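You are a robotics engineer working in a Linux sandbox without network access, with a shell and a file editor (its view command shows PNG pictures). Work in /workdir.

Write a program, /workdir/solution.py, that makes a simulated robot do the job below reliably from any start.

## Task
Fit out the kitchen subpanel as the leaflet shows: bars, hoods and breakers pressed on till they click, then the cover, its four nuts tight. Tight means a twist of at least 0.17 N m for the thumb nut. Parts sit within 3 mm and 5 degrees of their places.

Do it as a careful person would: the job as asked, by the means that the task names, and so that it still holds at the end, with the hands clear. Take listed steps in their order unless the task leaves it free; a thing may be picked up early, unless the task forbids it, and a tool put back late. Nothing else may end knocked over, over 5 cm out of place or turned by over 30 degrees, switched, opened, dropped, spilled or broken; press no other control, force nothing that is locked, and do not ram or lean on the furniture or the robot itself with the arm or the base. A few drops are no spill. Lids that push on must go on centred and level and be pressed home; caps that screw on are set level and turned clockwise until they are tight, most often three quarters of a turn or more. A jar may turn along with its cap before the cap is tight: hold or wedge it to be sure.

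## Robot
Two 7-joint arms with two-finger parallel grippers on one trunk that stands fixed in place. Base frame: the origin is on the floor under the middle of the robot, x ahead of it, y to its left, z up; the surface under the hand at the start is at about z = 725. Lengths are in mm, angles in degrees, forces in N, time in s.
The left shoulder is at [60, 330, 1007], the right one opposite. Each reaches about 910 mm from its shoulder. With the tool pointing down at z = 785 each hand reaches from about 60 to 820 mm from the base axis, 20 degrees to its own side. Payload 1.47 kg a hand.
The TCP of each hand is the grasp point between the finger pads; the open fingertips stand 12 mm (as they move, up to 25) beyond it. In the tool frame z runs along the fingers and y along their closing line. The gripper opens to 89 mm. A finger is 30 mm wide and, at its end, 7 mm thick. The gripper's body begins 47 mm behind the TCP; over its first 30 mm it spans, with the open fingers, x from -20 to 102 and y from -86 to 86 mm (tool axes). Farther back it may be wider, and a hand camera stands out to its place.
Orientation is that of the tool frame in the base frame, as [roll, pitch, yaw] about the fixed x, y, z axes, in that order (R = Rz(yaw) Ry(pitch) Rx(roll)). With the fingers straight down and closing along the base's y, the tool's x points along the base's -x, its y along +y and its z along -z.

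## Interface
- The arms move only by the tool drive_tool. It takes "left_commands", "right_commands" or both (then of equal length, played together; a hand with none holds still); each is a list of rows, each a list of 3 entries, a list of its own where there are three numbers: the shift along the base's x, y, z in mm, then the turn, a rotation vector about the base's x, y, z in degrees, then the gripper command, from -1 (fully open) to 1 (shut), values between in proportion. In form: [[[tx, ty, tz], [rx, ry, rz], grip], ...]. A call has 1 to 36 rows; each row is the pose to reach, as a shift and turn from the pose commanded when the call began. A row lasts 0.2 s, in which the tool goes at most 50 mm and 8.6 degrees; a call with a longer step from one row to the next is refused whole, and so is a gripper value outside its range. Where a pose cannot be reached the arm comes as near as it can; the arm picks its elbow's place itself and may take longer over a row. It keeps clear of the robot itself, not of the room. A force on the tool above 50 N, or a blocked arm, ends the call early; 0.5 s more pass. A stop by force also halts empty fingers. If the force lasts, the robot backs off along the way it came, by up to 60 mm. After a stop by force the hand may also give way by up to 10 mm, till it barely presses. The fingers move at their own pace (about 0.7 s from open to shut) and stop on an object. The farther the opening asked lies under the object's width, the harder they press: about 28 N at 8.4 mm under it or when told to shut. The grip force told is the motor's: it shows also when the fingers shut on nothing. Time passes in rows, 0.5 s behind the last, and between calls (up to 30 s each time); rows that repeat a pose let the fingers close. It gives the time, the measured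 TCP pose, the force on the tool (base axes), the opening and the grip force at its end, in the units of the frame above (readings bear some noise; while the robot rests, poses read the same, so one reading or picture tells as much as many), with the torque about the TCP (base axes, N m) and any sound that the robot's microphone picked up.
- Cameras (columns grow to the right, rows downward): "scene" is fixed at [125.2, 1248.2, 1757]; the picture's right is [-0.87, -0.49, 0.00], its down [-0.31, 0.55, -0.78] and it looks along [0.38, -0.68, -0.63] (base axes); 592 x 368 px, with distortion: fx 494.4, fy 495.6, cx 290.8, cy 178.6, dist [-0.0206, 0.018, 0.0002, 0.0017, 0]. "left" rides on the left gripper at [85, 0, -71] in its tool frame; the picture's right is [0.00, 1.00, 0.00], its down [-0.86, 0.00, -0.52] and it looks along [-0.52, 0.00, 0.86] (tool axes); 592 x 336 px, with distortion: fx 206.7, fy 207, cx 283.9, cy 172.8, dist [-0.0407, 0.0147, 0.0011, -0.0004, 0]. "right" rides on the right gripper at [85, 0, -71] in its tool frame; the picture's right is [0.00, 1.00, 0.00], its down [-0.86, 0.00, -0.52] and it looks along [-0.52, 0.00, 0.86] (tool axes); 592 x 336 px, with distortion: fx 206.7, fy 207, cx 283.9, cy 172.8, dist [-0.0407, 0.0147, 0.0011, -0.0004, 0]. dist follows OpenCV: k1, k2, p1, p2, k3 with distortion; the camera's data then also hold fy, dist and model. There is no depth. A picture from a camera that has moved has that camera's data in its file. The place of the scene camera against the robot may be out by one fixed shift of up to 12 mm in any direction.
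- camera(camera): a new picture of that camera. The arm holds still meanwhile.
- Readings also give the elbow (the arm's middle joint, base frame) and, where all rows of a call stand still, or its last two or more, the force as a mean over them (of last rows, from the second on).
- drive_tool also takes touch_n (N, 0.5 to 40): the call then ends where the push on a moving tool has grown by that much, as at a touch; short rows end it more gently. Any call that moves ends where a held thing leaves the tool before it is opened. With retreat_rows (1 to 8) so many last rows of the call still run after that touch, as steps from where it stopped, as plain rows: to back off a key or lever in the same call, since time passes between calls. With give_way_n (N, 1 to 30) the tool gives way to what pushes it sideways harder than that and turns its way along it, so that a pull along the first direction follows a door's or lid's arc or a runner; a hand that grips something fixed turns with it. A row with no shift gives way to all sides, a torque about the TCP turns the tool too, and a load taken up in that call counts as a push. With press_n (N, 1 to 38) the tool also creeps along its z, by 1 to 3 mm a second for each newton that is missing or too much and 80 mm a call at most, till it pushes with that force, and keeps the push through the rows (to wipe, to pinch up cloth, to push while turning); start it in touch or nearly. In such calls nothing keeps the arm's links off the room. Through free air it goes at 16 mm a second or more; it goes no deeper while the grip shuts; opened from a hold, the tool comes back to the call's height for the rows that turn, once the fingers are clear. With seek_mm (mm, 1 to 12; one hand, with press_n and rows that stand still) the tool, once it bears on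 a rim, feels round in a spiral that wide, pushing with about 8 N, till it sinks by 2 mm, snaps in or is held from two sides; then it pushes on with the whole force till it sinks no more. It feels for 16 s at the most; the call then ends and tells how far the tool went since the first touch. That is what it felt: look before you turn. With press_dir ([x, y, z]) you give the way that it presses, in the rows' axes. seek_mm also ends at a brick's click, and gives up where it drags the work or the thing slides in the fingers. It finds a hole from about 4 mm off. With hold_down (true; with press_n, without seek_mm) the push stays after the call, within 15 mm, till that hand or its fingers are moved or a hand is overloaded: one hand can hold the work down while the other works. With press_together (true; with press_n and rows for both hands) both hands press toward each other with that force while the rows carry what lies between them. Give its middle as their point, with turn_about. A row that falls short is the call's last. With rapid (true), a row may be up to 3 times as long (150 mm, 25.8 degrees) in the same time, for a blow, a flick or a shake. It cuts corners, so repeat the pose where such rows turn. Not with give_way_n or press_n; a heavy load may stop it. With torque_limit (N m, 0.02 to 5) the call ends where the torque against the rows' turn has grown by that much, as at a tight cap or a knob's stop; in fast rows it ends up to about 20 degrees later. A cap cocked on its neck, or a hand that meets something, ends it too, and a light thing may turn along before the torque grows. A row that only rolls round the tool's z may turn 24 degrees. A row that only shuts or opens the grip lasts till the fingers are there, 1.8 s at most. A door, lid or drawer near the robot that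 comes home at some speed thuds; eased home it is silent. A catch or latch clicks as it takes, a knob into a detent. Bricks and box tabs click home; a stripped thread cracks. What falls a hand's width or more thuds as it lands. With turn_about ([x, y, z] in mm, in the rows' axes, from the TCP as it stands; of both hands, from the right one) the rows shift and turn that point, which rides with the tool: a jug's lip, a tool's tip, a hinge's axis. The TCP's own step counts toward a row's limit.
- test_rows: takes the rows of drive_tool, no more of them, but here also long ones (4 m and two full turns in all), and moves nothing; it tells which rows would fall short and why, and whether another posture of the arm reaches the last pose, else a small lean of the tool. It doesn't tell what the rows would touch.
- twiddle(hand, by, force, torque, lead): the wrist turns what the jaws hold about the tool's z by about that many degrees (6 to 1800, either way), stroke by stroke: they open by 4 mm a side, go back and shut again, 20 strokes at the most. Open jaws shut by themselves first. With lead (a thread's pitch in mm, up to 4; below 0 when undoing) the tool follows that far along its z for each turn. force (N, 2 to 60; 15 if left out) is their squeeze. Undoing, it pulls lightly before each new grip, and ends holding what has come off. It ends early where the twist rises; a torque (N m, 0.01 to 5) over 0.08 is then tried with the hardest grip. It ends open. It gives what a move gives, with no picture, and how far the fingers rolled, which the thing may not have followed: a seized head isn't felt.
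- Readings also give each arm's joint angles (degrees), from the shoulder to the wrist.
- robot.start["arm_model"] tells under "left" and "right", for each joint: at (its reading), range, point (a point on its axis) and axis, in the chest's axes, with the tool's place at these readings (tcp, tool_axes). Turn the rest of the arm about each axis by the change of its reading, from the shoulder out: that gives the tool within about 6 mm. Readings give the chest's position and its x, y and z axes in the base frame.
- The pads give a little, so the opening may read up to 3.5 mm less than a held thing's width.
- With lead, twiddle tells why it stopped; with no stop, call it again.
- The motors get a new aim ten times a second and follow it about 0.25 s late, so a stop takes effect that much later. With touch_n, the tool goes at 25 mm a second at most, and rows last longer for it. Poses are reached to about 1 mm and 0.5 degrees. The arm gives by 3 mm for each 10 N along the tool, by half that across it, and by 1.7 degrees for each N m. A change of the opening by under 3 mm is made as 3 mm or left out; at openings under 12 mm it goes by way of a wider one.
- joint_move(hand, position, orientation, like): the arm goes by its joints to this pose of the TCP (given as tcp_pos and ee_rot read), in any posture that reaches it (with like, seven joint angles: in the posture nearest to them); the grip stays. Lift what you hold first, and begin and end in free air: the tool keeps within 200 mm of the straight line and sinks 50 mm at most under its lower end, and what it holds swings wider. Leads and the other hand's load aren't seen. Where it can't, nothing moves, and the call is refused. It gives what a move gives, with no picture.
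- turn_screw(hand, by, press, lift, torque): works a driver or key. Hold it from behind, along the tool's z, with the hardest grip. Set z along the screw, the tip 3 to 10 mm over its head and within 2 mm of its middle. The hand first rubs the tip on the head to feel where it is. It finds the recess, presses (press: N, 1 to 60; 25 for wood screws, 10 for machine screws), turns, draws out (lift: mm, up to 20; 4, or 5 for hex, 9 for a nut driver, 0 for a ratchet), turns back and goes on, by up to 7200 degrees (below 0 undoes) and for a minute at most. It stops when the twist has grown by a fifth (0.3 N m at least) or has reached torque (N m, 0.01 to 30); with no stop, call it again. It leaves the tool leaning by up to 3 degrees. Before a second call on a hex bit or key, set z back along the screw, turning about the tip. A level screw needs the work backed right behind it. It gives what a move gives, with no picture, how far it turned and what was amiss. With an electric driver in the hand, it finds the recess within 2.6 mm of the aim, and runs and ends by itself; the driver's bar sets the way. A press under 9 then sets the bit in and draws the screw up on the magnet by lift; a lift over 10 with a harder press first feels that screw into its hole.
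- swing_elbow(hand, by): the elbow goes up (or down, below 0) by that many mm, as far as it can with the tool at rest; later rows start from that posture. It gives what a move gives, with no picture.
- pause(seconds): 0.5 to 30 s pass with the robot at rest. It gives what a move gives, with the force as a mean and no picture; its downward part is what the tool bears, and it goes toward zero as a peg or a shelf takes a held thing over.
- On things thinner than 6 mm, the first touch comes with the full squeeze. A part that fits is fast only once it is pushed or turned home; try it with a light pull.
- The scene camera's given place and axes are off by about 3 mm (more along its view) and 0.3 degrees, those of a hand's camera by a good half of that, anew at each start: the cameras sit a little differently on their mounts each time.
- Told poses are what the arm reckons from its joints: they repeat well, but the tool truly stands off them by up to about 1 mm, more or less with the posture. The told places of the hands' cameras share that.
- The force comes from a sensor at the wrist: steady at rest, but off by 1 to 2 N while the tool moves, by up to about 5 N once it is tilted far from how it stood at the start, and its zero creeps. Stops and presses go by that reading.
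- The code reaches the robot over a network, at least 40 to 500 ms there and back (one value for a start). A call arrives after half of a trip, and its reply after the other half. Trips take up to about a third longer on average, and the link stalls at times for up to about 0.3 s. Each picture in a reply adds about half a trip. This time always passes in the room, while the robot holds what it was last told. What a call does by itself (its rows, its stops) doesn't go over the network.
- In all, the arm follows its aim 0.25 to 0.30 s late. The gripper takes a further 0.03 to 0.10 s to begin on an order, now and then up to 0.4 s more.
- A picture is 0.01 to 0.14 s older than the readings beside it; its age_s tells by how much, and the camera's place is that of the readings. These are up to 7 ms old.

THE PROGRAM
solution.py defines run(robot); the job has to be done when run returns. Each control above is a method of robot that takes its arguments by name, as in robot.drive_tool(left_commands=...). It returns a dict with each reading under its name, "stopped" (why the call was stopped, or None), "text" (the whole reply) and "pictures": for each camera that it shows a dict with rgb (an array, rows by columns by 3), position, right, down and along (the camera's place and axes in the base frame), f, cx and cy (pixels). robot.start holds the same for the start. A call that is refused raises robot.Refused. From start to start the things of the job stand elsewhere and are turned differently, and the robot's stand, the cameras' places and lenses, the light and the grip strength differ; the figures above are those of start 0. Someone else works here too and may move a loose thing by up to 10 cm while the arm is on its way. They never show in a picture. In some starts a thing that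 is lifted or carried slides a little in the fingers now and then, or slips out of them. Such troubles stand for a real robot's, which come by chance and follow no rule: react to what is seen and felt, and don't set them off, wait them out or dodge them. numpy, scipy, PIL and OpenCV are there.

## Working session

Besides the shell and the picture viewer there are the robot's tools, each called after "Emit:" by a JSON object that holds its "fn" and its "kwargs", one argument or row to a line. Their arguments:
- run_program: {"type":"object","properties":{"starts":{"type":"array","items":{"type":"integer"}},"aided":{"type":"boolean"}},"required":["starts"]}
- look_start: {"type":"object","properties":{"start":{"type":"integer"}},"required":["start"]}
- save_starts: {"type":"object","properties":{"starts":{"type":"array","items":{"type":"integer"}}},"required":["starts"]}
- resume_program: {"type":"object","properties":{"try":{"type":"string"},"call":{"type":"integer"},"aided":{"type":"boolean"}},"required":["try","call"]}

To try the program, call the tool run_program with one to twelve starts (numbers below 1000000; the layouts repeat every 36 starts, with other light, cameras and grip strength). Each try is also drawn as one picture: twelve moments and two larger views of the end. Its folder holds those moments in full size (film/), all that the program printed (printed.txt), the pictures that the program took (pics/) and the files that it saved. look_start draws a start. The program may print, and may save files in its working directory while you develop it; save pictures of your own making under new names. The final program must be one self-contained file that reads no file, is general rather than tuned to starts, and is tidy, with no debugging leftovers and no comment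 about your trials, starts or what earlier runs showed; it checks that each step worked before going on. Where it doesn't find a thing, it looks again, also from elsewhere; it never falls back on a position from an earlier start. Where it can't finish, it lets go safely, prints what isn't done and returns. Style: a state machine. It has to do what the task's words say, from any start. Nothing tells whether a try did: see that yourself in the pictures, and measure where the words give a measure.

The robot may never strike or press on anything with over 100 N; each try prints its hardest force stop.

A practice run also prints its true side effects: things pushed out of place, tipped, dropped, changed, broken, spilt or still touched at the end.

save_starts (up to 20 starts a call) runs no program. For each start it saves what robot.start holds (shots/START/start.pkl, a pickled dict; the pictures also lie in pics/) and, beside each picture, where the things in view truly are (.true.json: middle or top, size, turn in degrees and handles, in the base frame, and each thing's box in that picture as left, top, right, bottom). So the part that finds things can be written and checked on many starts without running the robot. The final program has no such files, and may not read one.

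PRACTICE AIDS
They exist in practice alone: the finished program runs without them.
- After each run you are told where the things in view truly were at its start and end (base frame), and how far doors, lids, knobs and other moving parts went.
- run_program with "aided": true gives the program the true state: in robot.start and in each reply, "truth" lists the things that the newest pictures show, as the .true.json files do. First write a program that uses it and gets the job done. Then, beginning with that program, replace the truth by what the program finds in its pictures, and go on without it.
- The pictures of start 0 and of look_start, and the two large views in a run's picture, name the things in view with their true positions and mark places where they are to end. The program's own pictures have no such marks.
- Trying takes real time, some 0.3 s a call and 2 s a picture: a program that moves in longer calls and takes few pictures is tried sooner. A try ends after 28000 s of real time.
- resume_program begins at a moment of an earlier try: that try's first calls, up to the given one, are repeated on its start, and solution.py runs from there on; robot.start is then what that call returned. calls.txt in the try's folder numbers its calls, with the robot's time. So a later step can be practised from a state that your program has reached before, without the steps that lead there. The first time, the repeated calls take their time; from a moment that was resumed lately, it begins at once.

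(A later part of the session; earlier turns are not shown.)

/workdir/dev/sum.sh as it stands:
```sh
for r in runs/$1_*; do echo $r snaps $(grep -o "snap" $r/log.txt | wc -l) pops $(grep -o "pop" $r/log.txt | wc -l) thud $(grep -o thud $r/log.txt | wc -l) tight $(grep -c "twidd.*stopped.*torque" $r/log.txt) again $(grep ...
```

Emit:
{"fn": "run_program", "kwargs": {
  "starts": [118,119,120,121,122,123,124,125,126,127,128,129]
}}

```text
start 118: the program ran to its end; ended at 1540 s after 511 calls; force stops 0; side effects: none; picture: runs/027_start118/film.png
truly, at the start (base frame, mm): subpanel enclosure middle [655.0, 210.0, 764.0], turned -90.0 degrees; panel cover middle [645.0, 648.0, 739.0], turned 179.0 degrees; neutral bar middle [481.0, -181.0, 734.0], turned -172.0 degrees; ground bar middle [504.0, 425.0, 734.0], turned -165.0 degrees; lug hood middle [466.0, 179.0, 734.0], turned 51.0 degrees; lug hood middle [421.0, -108.0, 734.0], turned 140.0 degrees; double breaker middle [656.0, -138.0, 750.0], turned -167.0 degrees; ground fault breaker middle [503.0, 66.0, 737.0], turned -155.0 degrees; single breaker middle [612.0, -27.0, 737.0], turned 100.0 degrees; single breaker middle [735.0, -263.0, 737.0], turned -18.0 degrees; ground fault breaker middle [486.0, -36.0, 737.0], turned 115.0 degrees; single breaker middle [784.0, -89.0, 737.0], turned -34.0 degrees; single breaker middle [627.0, -302.0, 737.0], turned 30.0 degrees; thumb nut middle [485.0, 289.0, 733.0], turned -134.0 degrees; thumb nut middle [431.0, 280.0, 733.0], turned -3.0 degrees; thumb nut middle [444.0, 66.0, 733.0], turned 61.0 degrees
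truly, at the end (base frame, mm): subpanel enclosure middle [629.0, 223.0, 764.0], turned -91.0 degrees; panel cover middle [628.0, 223.0, 802.0], turned -91.0 degrees; double breaker middle [595.0, 276.0, 775.0], turned -91.0 degrees; ground fault breaker middle [593.0, 162.0, 775.0], turned -91.0 degrees; single breaker middle [593.0, 187.0, 775.0], turned -91.0 degrees; single breaker middle [592.0, 137.0, 775.0], turned -91.0 degrees; ground fault breaker middle [594.0, 238.0, 775.0], turned -91.0 degrees; single breaker middle [592.0, 111.0, 774.0], turned -90.0 degrees; single breaker middle [594.0, 213.0, 775.0], turned -91.0 degrees; thumb nut middle [538.0, 82.0, 798.0], turned -180.0 degrees; thumb nut middle [714.0, 79.0, 798.0], turned -41.0 degrees; thumb nut middle [543.0, 367.0, 798.0], turned 100.0 degrees; thumb nut middle [719.0, 365.0, 798.0], turned -170.0 degrees
410 Setback in insert: the nut slipped out
511 The subpanel is fitted out.
left: 0 t 1540.3 real 1951

start 119: the program ran to its end; ended at 1271 s after 585 calls; force stops 0; side effects: none; picture: runs/027_start119/film.png
truly, at the start (base frame, mm): subpanel enclosure middle [655.0, 260.0, 764.0], turned -90.0 degrees; panel cover middle [638.0, 627.0, 739.0], turned 167.0 degrees; neutral bar middle [489.0, 168.0, 736.0], turned -88.0 degrees; ground bar middle [497.0, 346.0, 736.0], turned -98.0 degrees; lug hood middle [503.0, 274.0, 734.0], turned -173.0 degrees; lug hood middle [757.0, 36.0, 734.0], turned 72.0 degrees; double breaker middle [658.0, -123.0, 750.0], turned -152.0 degrees; ground fault breaker middle [541.0, 20.0, 737.0], turned 99.0 degrees; single breaker middle [827.0, -42.0, 737.0], turned -53.0 degrees; single breaker middle [657.0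, -6.0, 737.0], turned 83.0 degrees; ground fault breaker middle [764.0, -149.0, 737.0], turned 54.0 degrees; single breaker middle [547.0, -144.0, 737.0], turned -161.0 degrees; single breaker middle [425.0, 90.0, 737.0], turned -152.0 degrees; thumb nut middle [491.0, 420.0, 733.0], turned -113.0 degrees; thumb nut middle [427.0, 345.0, 733.0], turned -144.0 degrees; thumb nut middle [433.0, 199.0, 733.0], turned 96.0 degrees
truly, at the end (base frame, mm): subpanel enclosure middle [655.0, 260.0, 764.0], turned -90.0 degrees; panel cover middle [638.0, 627.0, 739.0], turned 167.0 degrees; neutral bar middle [613.0, 256.0, 752.0], turned -102.0 degrees; ground bar middle [497.0, 346.0, 736.0], turned -98.0 degrees; lug hood middle [503.0, 274.0, 734.0], turned -173.0 degrees; ground fault breaker middle [541.0, 20.0, 737.0], turned 99.0 degrees; single breaker middle [657.0, -6.0, 737.0], turned 83.0 degrees; single breaker middle [547.0, -144.0, 737.0], turned -161.0 degrees; single breaker middle [425.0, 90.0, 737.0], turned -152.0 degrees; thumb nut middle [491.0, 420.0, 733.0], turned -113.0 degrees; thumb nut middle [427.0, 345.0, 733.0], turned -144.0 degrees; thumb nut middle [433.0, 199.0, 733.0], turned 96.0 degrees
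33 Setback in insert: the neutral bar slipped out
96 Setback in fish: the fallen neutral bar doesn't come out
157 Setback in fish: the fallen neutral bar doesn't come out
218 Setback in fish: the fallen neutral bar doesn't come out
279 Setback in fish: the fallen neutral bar doesn't come out
340 Setback in fish: the fallen neutral bar doesn't come out
401 Setback in fish: the fallen neutral bar doesn't come out
462 Setback in fish: the fallen neutral bar doesn't come out
523 Setback in fish: the fallen neutral bar doesn't come out
584 Setback in fish: the fallen neutral bar doesn't come out
584 Not done: neutral bar, ground bar, hood, hood, double breaker, ground fault breaker, ground fault breaker, single breaker, single breaker, single brea
left: 16 t 1271.1 real 1405

start 120: the program ran to its end; ended at 1590 s after 533 calls; force stops 0; side effects: none; picture: runs/027_start120/film.png
truly, at the start (base frame, mm): subpanel enclosure middle [663.0, 119.0, 764.0], turned -89.0 degrees; panel cover middle [599.0, 494.0, 739.0], turned -61.0 degrees; neutral bar middle [520.0, 20.0, 734.0], turned -90.0 degrees; ground bar middle [519.0, 240.0, 736.0], turned -98.0 degrees; lug hood middle [596.0, -77.0, 734.0], turned 24.0 degrees; lug hood middle [430.0, -201.0, 734.0], turned 81.0 degrees; double breaker middle [781.0, -224.0, 750.0], turned 95.0 degrees; ground fault breaker middle [507.0, -287.0, 737.0], turned 53.0 degrees; single breaker middle [579.0, -172.0, 737.0], turned 148.0 degrees; single breaker middle [743.0, -379.0, 737.0], turned -86.0 degrees; ground fault breaker middle [680.0, -112.0, 737.0], turned -13.0 degrees; single breaker middle [622.0, -288.0, 737.0], turned -87.0 degrees; single breaker middle [563.0, -381.0,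 737.0], turned 81.0 degrees; thumb nut middle [445.0, 178.0, 733.0], turned -138.0 degrees; thumb nut middle [428.0, -33.0, 733.0], turned 96.0 degrees; thumb nut middle [437.0, -150.0, 733.0], turned -26.0 degrees
truly, at the end (base frame, mm): subpanel enclosure middle [606.0, 100.0, 764.0], turned -89.0 degrees; panel cover middle [606.0, 100.0, 802.0], turned -89.0 degrees; double breaker middle [570.0, 152.0, 775.0], turned -89.0 degrees; ground fault breaker middle [571.0, 114.0, 775.0], turned -89.0 degrees; single breaker middle [571.0, 63.0, 775.0], turned -89.0 degrees; single breaker middle [572.0, 13.0, 775.0], turned -89.0 degrees; ground fault breaker middle [572.0, 38.0, 775.0], turned -89.0 degrees; single breaker middle [571.0, 89.0, 775.0], turned -89.0 degrees; single breaker middle [572.0, -13.0, 775.0], turned -89.0 degrees; thumb nut middle [520.0, -44.0, 798.0], turned -148.0 degrees; thumb nut middle [696.0, -42.0, 798.0], turned 81.0 degrees; thumb nut middle [516.0, 242.0, 798.0], turned 11.0 degrees; thumb nut middle [692.0, 244.0, 798.0], turned -143.0 degrees
533 The subpanel is fitted out.
left: 0 t 1590.0 real 2012

start 121: the program ran to its end; ended at 1675 s after 505 calls; force stops 1, the hardest at 50 N; side effects: none; picture: runs/027_start121/film.png
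truly, at the start (base frame, mm): subpanel enclosure middle [688.0, 121.0, 764.0], turned -90.0 degrees; panel cover middle [611.0, 503.0, 739.0], turned -145.0 degrees; neutral bar middle [534.0, 16.0, 736.0], turned -99.0 degrees; ground bar middle [530.0, 207.0, 736.0], turned -106.0 degrees; lug hood middle [401.0, -76.0, 734.0], turned 92.0 degrees; lug hood middle [544.0, -73.0, 734.0], turned 24.0 degrees; double breaker middle [891.0, -275.0, 750.0], turned -32.0 degrees; ground fault breaker middle [408.0, 3.0, 737.0], turned -113.0 degrees; single breaker middle [582.0, -366.0, 737.0], turned 119.0 degrees; single breaker middle [773.0, -240.0, 737.0], turned 82.0 degrees; ground fault breaker middle [660.0, -107.0, 737.0], turned 65.0 degrees; single breaker middle [464.0, -211.0, 737.0], turned -31.0 degrees; single breaker middle [587.0, -269.0, 737.0], turned -151.0 degrees; thumb nut middle [455.0, 256.0, 733.0], turned 7.0 degrees; thumb nut middle [450.0, 168.0, 733.0], turned 2.0 degrees; thumb nut middle [469.0, -88.0, 733.0], turned 171.0 degrees
truly, at the end (base frame, mm): subpanel enclosure middle [610.0, 99.0, 764.0], turned -89.0 degrees; panel cover middle [611.0, 98.0, 802.0], turned -89.0 degrees; double breaker middle [574.0, 151.0, 775.0], turned -89.0 degrees; ground fault breaker middle [574.0, 113.0, 775.0], turned -89.0 degrees; single breaker middle [575.0, 87.0, 775.0], turned -89.0 degrees; single breaker middle [577.0, -14.0, 775.0], turned -89.0 degrees; ground fault breaker middle [576.0, 37.0, 775.0], turned -89.0 degrees; single breaker middle [576.0, 11.0, 775.0], turned -89.0 degrees; single breaker middle [575.0, 62.0, 775.0], turned -89.0 degrees; thumb nut middle [524.0, -46.0, 798.0], turned 8.0 degrees; thumb nut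 middle [700.0, -42.0, 798.0], turned -9.0 degrees; thumb nut middle [519.0, 240.0, 798.0], turned 141.0 degrees; thumb nut middle [695.0, 244.0, 798.0], turned 55.0 degrees
505 The subpanel is fitted out.
left: 0 t 1675.2 real 2041

start 122: the program ran to its end; ended at 1441 s after 460 calls; force stops 0; side effects: none; picture: runs/027_start122/film.png
truly, at the start (base frame, mm): subpanel enclosure middle [685.0, 222.0, 764.0], turned -93.0 degrees; panel cover middle [605.0, 602.0, 739.0], turned 6.0 degrees; neutral bar middle [471.0, -20.0, 734.0], turned -23.0 degrees; ground bar middle [532.0, 325.0, 734.0], turned -101.0 degrees; lug hood middle [463.0, 322.0, 734.0], turned 133.0 degrees; lug hood middle [458.0, -104.0, 734.0], turned 83.0 degrees; double breaker middle [714.0, -20.0, 750.0], turned 108.0 degrees; ground fault breaker middle [539.0, -124.0, 737.0], turned 58.0 degrees; single breaker middle [595.0, 0.0, 737.0], turned 145.0 degrees; single breaker middle [736.0, -137.0, 737.0], turned -173.0 degrees; ground fault breaker middle [523.0, -305.0, 737.0], turned 68.0 degrees; single breaker middle [642.0, -294.0, 737.0], turned -103.0 degrees; single breaker middle [484.0, 129.0, 737.0], turned 130.0 degrees; thumb nut middle [499.0, 420.0, 733.0], turned -150.0 degrees; thumb nut middle [448.0, 433.0, 733.0], turned -135.0 degrees; thumb nut middle [499.0, 210.0, 733.0], turned 31.0 degrees
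truly, at the end (base frame, mm): subpanel enclosure middle [639.0, 237.0, 764.0], turned -94.0 degrees; panel cover middle [638.0, 237.0, 802.0], turned -94.0 degrees; double breaker middle [607.0, 292.0, 775.0], turned -94.0 degrees; ground fault breaker middle [605.0, 254.0, 775.0], turned -94.0 degrees; single breaker middle [598.0, 152.0, 775.0], turned -94.0 degrees; single breaker middle [601.0, 203.0, 775.0], turned -94.0 degrees; ground fault breaker middle [599.0, 178.0, 774.0], turned -94.0 degrees; single breaker middle [603.0, 228.0, 775.0], turned -94.0 degrees; single breaker middle [596.0, 127.0, 775.0], turned -94.0 degrees; thumb nut middle [561.0, 386.0, 798.0], turned 178.0 degrees; thumb nut middle [716.0, 88.0, 798.0], turned 162.0 degrees; thumb nut middle [736.0, 373.0, 798.0], turned -4.0 degrees; thumb nut middle [541.0, 100.0, 798.0], turned 169.0 degrees
460 The subpanel is fitted out.
left: 0 t 1440.5 real 1906

start 123: the program ran to its end; ended at 1589 s after 491 calls; force stops 0; side effects: none; picture: runs/027_start123/film.png
truly, at the start (base frame, mm): subpanel enclosure middle [739.0, 162.0, 764.0], turned -100.0 degrees; panel cover middle [655.0, 592.0, 739.0], turned 7.0 degrees; neutral bar middle [617.0, -86.0, 734.0], turned 109.0 degrees; ground bar middle [554.0, 210.0, 736.0], turned -82.0 degrees; lug hood middle [619.0, 424.0, 734.0], turned -40.0 degrees; lug hood middle [510.0, 233.0, 734.0], turned 98.0 degrees; double breaker middle [558.0, -311.0, 750.0], turned -168.0 degrees; ground fault breaker middle [509.0, -205.0, 737.0], turned -151.0 degrees; single breaker middle [489.0, -106.0, 737.0], turned 39.0 degrees; single breaker middle [839.0, -67.0, 737.0], turned 35.0 degrees; ground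 fault breaker middle [729.0, -93.0, 737.0], turned 7.0 degrees; single breaker middle [675.0, -354.0, 737.0], turned -13.0 degrees; single breaker middle [770.0, -235.0, 737.0], turned 154.0 degrees; thumb nut middle [551.0, 360.0, 733.0], turned 110.0 degrees; thumb nut middle [480.0, 402.0, 733.0], turned -121.0 degrees; thumb nut middle [515.0, 69.0, 733.0], turned -44.0 degrees
truly, at the end (base frame, mm): subpanel enclosure middle [621.0, 124.0, 764.0], turned -96.0 degrees; panel cover middle [621.0, 125.0, 802.0], turned -96.0 degrees; double breaker middle [591.0, 180.0, 775.0], turned -96.0 degrees; ground fault breaker middle [580.0, 66.0, 775.0], turned -96.0 degrees; single breaker middle [585.0, 117.0, 775.0], turned -96.0 degrees; single breaker middle [575.0, 16.0, 775.0], turned -96.0 degrees; ground fault breaker middle [587.0, 142.0, 775.0], turned -96.0 degrees; single breaker middle [582.0, 92.0, 775.0], turned -96.0 degrees; single breaker middle [577.0, 41.0, 775.0], turned -96.0 degrees; thumb nut middle [519.0, -9.0, 798.0], turned 19.0 degrees; thumb nut middle [547.0, 275.0, 798.0], turned -158.0 degrees; thumb nut middle [723.0, 258.0, 798.0], turned -76.0 degrees; thumb nut middle [694.0, -27.0, 798.0], turned 94.0 degrees
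491 The subpanel is fitted out.
left: 0 t 1589.0 real 1958

start 124: the program ran to its end; ended at 1532 s after 484 calls; force stops 0; side effects: none; picture: runs/027_start124/film.png
truly, at the start (base frame, mm): subpanel enclosure middle [676.0, 225.0, 764.0], turned -86.0 degrees; panel cover middle [607.0, 611.0, 739.0], turned 116.0 degrees; neutral bar middle [499.0, 17.0, 734.0], turned 167.0 degrees; ground bar middle [519.0, 302.0, 734.0], turned 111.0 degrees; lug hood middle [504.0, 78.0, 734.0], turned -32.0 degrees; lug hood middle [439.0, -51.0, 734.0], turned 77.0 degrees; double breaker middle [681.0, -278.0, 750.0], turned 12.0 degrees; ground fault breaker middle [618.0, -173.0, 737.0], turned -152.0 degrees; single breaker middle [492.0, -148.0, 737.0], turned 70.0 degrees; single breaker middle [836.0, -45.0, 737.0], turned -119.0 degrees; ground fault breaker middle [650.0, -32.0, 737.0], turned -24.0 degrees; single breaker middle [459.0, -311.0, 737.0], turned 63.0 degrees; single breaker middle [791.0, -175.0, 737.0], turned -63.0 degrees; thumb nut middle [505.0, 385.0, 733.0], turned -174.0 degrees; thumb nut middle [474.0, 207.0, 733.0], turned -156.0 degrees; thumb nut middle [524.0, 225.0, 733.0], turned 77.0 degrees
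truly, at the end (base frame, mm): subpanel enclosure middle [631.0, 245.0, 764.0], turned -88.0 degrees; panel cover middle [630.0, 246.0, 802.0], turned -88.0 degrees; double breaker middle [594.0, 297.0, 775.0], turned -88.0 degrees; ground fault breaker middle [595.0, 258.0, 775.0], turned -88.0 degrees; single breaker middle [596.0, 233.0, 775.0], turned -88.0 degrees; single breaker middle [599.0, 157.0, 775.0], turned -88.0 degrees; ground fault breaker middle [598.0, 182.0, 775.0], turned -88.0 degrees; single breaker middle [597.0, 208.0, 775.0], turned -88.0 degrees; single breaker middle [600.0, 132.0, 775.0], turned -88.0 degrees; thumb nut middle [713.0, 392.0, 798.0], turned 157.0 degrees; thumb nut middle [548.0, 99.0, 798.0], turned 56.0 degrees; thumb nut middle [537.0, 385.0, 798.0], turned 170.0 degrees
484 The subpanel is fitted out.
left: 0 t 1532.0 real 1910

start 125: the program ran to its end; ended at 1547 s after 470 calls; force stops 0; side effects: none; picture: runs/027_start125/film.png
truly, at the start (base frame, mm): subpanel enclosure middle [663.0, 191.0, 764.0], turned -92.0 degrees; panel cover middle [639.0, 542.0, 739.0], turned 93.0 degrees; neutral bar middle [481.0, -67.0, 734.0], turned 47.0 degrees; ground bar middle [519.0, 237.0, 736.0], turned -93.0 degrees; lug hood middle [492.0, 386.0, 734.0], turned 40.0 degrees; lug hood middle [518.0, 142.0, 734.0], turned -165.0 degrees; double breaker middle [676.0, -303.0, 750.0], turned 48.0 degrees; ground fault breaker middle [585.0, -135.0, 758.0], turned -94.0 degrees; single breaker middle [546.0, -318.0, 737.0], turned -135.0 degrees; single breaker middle [699.0, -45.0, 737.0], turned 146.0 degrees; ground fault breaker middle [581.0, -64.0, 737.0], turned -57.0 degrees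; single breaker middle [795.0, -188.0, 737.0], turned 99.0 degrees; single breaker middle [647.0, -196.0, 737.0], turned -48.0 degrees; thumb nut middle [418.0, 384.0, 733.0], turned 124.0 degrees; thumb nut middle [502.0, 15.0, 733.0], turned -36.0 degrees; thumb nut middle [460.0, 224.0, 733.0], turned -159.0 degrees
truly, at the end (base frame, mm): subpanel enclosure middle [618.0, 199.0, 764.0], turned -92.0 degrees; panel cover middle [618.0, 200.0, 802.0], turned -92.0 degrees; double breaker middle [585.0, 253.0, 775.0], turned -92.0 degrees; ground fault breaker middle [584.0, 215.0, 775.0], turned -92.0 degrees; single breaker middle [583.0, 189.0, 775.0], turned -92.0 degrees; single breaker middle [580.0, 113.0, 775.0], turned -92.0 degrees; ground fault breaker middle [581.0, 139.0, 775.0], turned -92.0 degrees; single breaker middle [579.0, 88.0, 775.0], turned -92.0 degrees; single breaker middle [582.0, 164.0, 775.0], turned -92.0 degrees; thumb nut middle [711.0, 339.0, 798.0], turned 78.0 degrees; thumb nut middle [525.0, 59.0, 798.0], turned -109.0 degrees; thumb nut middle [701.0, 53.0, 798.0], turned 178.0 degrees; thumb nut middle [535.0, 345.0, 798.0], turned 165.0 degrees
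31 Setback in pick: something is in the way at the neutral bar
470 The subpanel is fitted out.
left: 0 t 1546.4 real 1943

start 126: the program ran to its end; ended at 1568 s after 489 calls; force stops 0; side effects: none; picture: runs/027_start126/film.png
truly, at the start (base frame, mm): subpanel enclosure middle [655.0, 110.0, 764.0], turned -90.0 degrees; panel cover middle [583.0, 523.0, 739.0], turned -137.0 degrees; neutral bar middle [537.0, -300.0, 734.0], turned -31.0 degrees; ground bar middle [456.0, 126.0, 734.0], turned -165.0 degrees; lug hood middle [450.0, -97.0, 734.0], turned -139.0 degrees; lug hood middle [505.0, 243.0, 734.0], turned 16.0 degrees; double breaker middle [720.0, -145.0, 750.0], turned -139.0 degrees; ground fault breaker middle [427.0, -251.0, 737.0], turned -128.0 degrees; single breaker middle [511.0, -129.0, 737.0], turned -156.0 degrees; single breaker middle [665.0, -251.0, 737.0], turned 144.0 degrees; ground fault breaker middle [611.0, -121.0, 737.0], turned -42.0 degrees; single breaker middle [727.0, -375.0, 737.0], turned 49.0 degrees; single breaker middle [818.0, -257.0, 737.0], turned 53.0 degrees; thumb nut middle [617.0, 304.0, 733.0], turned 25.0 degrees; thumb nut middle [440.0, 288.0, 733.0], turned -145.0 degrees; thumb nut middle [516.0, 73.0, 733.0], turned -14.0 degrees
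truly, at the end (base frame, mm): subpanel enclosure middle [614.0, 95.0, 764.0], turned -90.0 degrees; panel cover middle [614.0, 96.0, 802.0], turned -90.0 degrees; double breaker middle [580.0, 148.0, 775.0], turned -90.0 degrees; ground fault breaker middle [579.0, 110.0, 775.0], turned -90.0 degrees; single breaker middle [578.0, 8.0, 775.0], turned -90.0 degrees; single breaker middle [579.0, 85.0, 775.0], turned -90.0 degrees; ground fault breaker middle [579.0, 34.0, 775.0], turned -90.0 degrees; single breaker middle [579.0, 59.0, 775.0], turned -90.0 degrees; single breaker middle [578.0, -17.0, 775.0], turned -90.0 degrees; thumb nut middle [525.0, -47.0, 798.0], turned -121.0 degrees; thumb nut middle [703.0, 237.0, 798.0], turned -179.0 degrees; thumb nut middle [701.0, -49.0, 798.0], turned -6.0 degrees; thumb nut middle [527.0, 239.0, 798.0], turned -129.0 degrees
489 The subpanel is fitted out.
left: 0 t 1567.6 real 2004

start 127: the program ran to its end; ended at 1651 s after 551 calls; force stops 0; side effects: none; picture: runs/027_start127/film.png
truly, at the start (base frame, mm): subpanel enclosure middle [732.0, 116.0, 764.0], turned -90.0 degrees; panel cover middle [641.0, 489.0, 739.0], turned -110.0 degrees; neutral bar middle [482.0, -62.0, 734.0], turned 92.0 degrees; ground bar middle [562.0, 239.0, 734.0], turned -148.0 degrees; lug hood middle [577.0, 51.0, 734.0], turned -9.0 degrees; lug hood middle [539.0, -96.0, 734.0], turned 103.0 degrees; double breaker middle [738.0, -182.0, 750.0], turned -57.0 degrees; ground fault breaker middle [771.0, -352.0, 737.0], turned 79.0 degrees; single breaker middle [875.0, -270.0, 737.0], turned -55.0 degrees; single breaker middle [871.0, -120.0, 737.0], turned 38.0 degrees; ground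 fault breaker middle [579.0, -164.0, 737.0], turned 129.0 degrees; single breaker middle [628.0, -248.0, 758.0], turned -83.0 degrees; single breaker middle [597.0, -363.0, 737.0], turned 108.0 degrees; thumb nut middle [570.0, -15.0, 733.0], turned 78.0 degrees; thumb nut middle [499.0, 117.0, 733.0], turned -127.0 degrees; thumb nut middle [552.0, 95.0, 733.0], turned -9.0 degrees
truly, at the end (base frame, mm): subpanel enclosure middle [614.0, 87.0, 764.0], turned -89.0 degrees; panel cover middle [614.0, 86.0, 802.0], turned -89.0 degrees; double breaker middle [579.0, 139.0, 775.0], turned -89.0 degrees; ground fault breaker middle [581.0, 25.0, 775.0], turned -89.0 degrees; single breaker middle [581.0, -26.0, 775.0], turned -89.0 degrees; single breaker middle [581.0, -1.0, 775.0], turned -89.0 degrees; ground fault breaker middle [579.0, 101.0, 775.0], turned -89.0 degrees; single breaker middle [580.0, 75.0, 775.0], turned -89.0 degrees; single breaker middle [580.0, 50.0, 775.0], turned -89.0 degrees; thumb nut middle [705.0, -55.0, 798.0], turned 50.0 degrees; thumb nut middle [524.0, 228.0, 798.0], turned -130.0 degrees; thumb nut middle [700.0, 231.0, 798.0], turned 43.0 degrees; thumb nut middle [529.0, -58.0, 798.0], turned 9.0 degrees
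551 The subpanel is fitted out.
left: 0 t 1650.7 real 2040

start 128: the program ran to its end; ended at 1497 s after 456 calls; force stops 0; side effects: none; picture: runs/027_start128/film.png
truly, at the start (base frame, mm): subpanel enclosure middle [685.0, 293.0, 764.0], turned -95.0 degrees; panel cover middle [624.0, 700.0, 739.0], turned 170.0 degrees; neutral bar middle [487.0, 261.0, 734.0], turned 2.0 degrees; ground bar middle [518.0, 461.0, 734.0], turned -132.0 degrees; lug hood middle [592.0, 88.0, 734.0], turned 95.0 degrees; lug hood middle [542.0, 37.0, 734.0], turned 55.0 degrees; double breaker middle [468.0, 115.0, 750.0], turned -23.0 degrees; ground fault breaker middle [623.0, -39.0, 737.0], turned 46.0 degrees; single breaker middle [744.0, -227.0, 737.0], turned 142.0 degrees; single breaker middle [483.0, -96.0, 737.0], turned 91.0 degrees; ground fault breaker middle [459.0, 1.0, 737.0], turned 94.0 degrees; single breaker middle [557.0, -265.0, 737.0], turned 152.0 degrees; single breaker middle [628.0, -125.0, 758.0], turned -74.0 degrees; thumb nut middle [478.0, 529.0, 733.0], turned 97.0 degrees; thumb nut middle [472.0, 334.0, 733.0], turned -175.0 degrees; thumb nut middle [708.0, 42.0, 733.0], turned 131.0 degrees
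truly, at the end (base frame, mm): subpanel enclosure middle [652.0, 294.0, 764.0], turned -95.0 degrees; panel cover middle [652.0, 295.0, 802.0], turned -95.0 degrees; double breaker middle [622.0, 350.0, 775.0], turned -95.0 degrees; ground fault breaker middle [612.0, 236.0, 775.0], turned -95.0 degrees; single breaker middle [607.0, 185.0, 775.0], turned -95.0 degrees; single breaker middle [616.0, 286.0, 775.0], turned -95.0 degrees; ground fault breaker middle [619.0, 312.0, 775.0], turned -95.0 degrees; single breaker middle [609.0, 211.0, 775.0], turned -95.0 degrees; single breaker middle [614.0, 261.0, 775.0], turned -95.0 degrees; thumb nut middle [578.0, 445.0, 798.0], turned 82.0 degrees; thumb nut middle [551.0, 160.0, 798.0], turned 172.0 degrees; thumb nut middle [753.0, 428.0, 798.0], turned 136.0 degrees; thumb nut middle [726.0, 143.0, 798.0], turned -2.0 degrees
456 The subpanel is fitted out.
left: 0 t 1496.6 real 1926

start 129: the program ran to its end; ended at 1500 s after 510 calls; force stops 0; side effects: none; picture: runs/027_start129/film.png
truly, at the start (base frame, mm): subpanel enclosure middle [674.0, 111.0, 764.0], turned -94.0 degrees; panel cover middle [583.0, 526.0, 739.0], turned -98.0 degrees; neutral bar middle [472.0, 99.0, 734.0], turned 116.0 degrees; ground bar middle [645.0, 322.0, 734.0], turned -2.0 degrees; lug hood middle [474.0, -106.0, 734.0], turned 124.0 degrees; lug hood middle [436.0, -17.0, 734.0], turned 139.0 degrees; double breaker middle [780.0, -338.0, 750.0], turned 46.0 degrees; ground fault breaker middle [506.0, -296.0, 737.0], turned -135.0 degrees; single breaker middle [606.0, -408.0, 737.0], turned -31.0 degrees; single breaker middle [596.0, -169.0, 737.0], turned -115.0 degrees; ground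 fault breaker middle [492.0, -405.0, 737.0], turned -28.0 degrees; single breaker middle [609.0, -281.0, 737.0], turned 49.0 degrees; single breaker middle [730.0, -153.0, 737.0], turned -161.0 degrees; thumb nut middle [481.0, 309.0, 733.0], turned 136.0 degrees; thumb nut middle [424.0, 238.0, 733.0], turned 66.0 degrees; thumb nut middle [475.0, -182.0, 733.0], turned -137.0 degrees
truly, at the end (base frame, mm): subpanel enclosure middle [622.0, 90.0, 764.0], turned -92.0 degrees; panel cover middle [621.0, 91.0, 802.0], turned -92.0 degrees; double breaker middle [588.0, 144.0, 775.0], turned -92.0 degrees; ground fault breaker middle [587.0, 106.0, 775.0], turned -92.0 degrees; single breaker middle [583.0, -21.0, 775.0], turned -92.0 degrees; single breaker middle [586.0, 81.0, 775.0], turned -92.0 degrees; ground fault breaker middle [584.0, 30.0, 775.0], turned -92.0 degrees; single breaker middle [585.0, 55.0, 775.0], turned -92.0 degrees; single breaker middle [584.0, 5.0, 775.0], turned -92.0 degrees; thumb nut middle [539.0, 236.0, 798.0], turned 138.0 degrees; thumb nut middle [704.0, -56.0, 798.0], turned 56.0 degrees; thumb nut middle [529.0, -49.0, 798.0], turned -137.0 degrees; thumb nut middle [715.0, 230.0, 798.0], turned 48.0 degrees
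412 Setback in pick: the fingers missed the nut
510 The subpanel is fitted out.
left: 0 t 1500.2 real 1926
```

```bash
cd /workdir && bash dev/sum.sh 027 && ls runs | tail -30 && wc -l src/*.py
```

```text
runs/027_start118 snaps 11 pops 0 thud 1 tight 4 again 0 fish 0 left: 0 t 1540.3 real 1951
runs/027_start119 snaps 0 pops 0 thud 0 tight 0 again 0 fish 9 left: 16 t 1271.1 real 1405
runs/027_start120 snaps 11 pops 0 thud 0 tight 4 again 0 fish 1 left: 0 t 1590.0 real 2012
runs/027_start121 snaps 11 pops 0 thud 0 tight 4 again 0 fish 0 left: 0 t 1675.2 real 2041
runs/027_start122 snaps 11 pops 0 thud 0 tight 4 again 0 fish 0 left: 0 t 1440.5 real 1906
runs/027_start123 snaps 11 pops 0 thud 0 tight 4 again 0 fish 0 left: 0 t 1589.0 real 1958
runs/027_start124 snaps 11 pops 0 thud 0 tight 4 again 0 fish 0 left: 0 t 1532.0 real 1910
runs/027_start125 snaps 11 pops 0 thud 0 tight 4 again 0 fish 0 left: 0 t 1546.4 real 1943
runs/027_start126 snaps 11 pops 0 thud 0 tight 4 again 0 fish 0 left: 0 t 1567.6 real 2004
runs/027_start127 snaps 11 pops 0 thud 0 tight 4 again 0 fish 0 left: 0 t 1650.7 real 2040
runs/027_start128 snaps 11 pops 0 thud 0 tight 4 again 0 fish 0 left: 0 t 1496.6 real 1926
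runs/027_start129 snaps 11 pops 0 thud 0 tight 4 again 0 fish 0 left: 0 t 1500.2 real 1926
023_start45
023_start46
023_start47
024_start60
024_start61
024_start62
024_start63
025_start108
025_start109
025_start110
025_start111
025_start112
025_start113
025_start114
025_start115
025_start116
025_start117
026_start108
027_start118
027_start119
027_start120
027_start121
027_start122
027_start123
027_start124
027_start125
027_start126
027_start127
027_start128
027_start129
   183 src/p1.py
   317 src/p2.py
   431 src/p3.py
   238 src/p4.py
   329 src/p5.py
   526 src/p6.py
  2024 total
```

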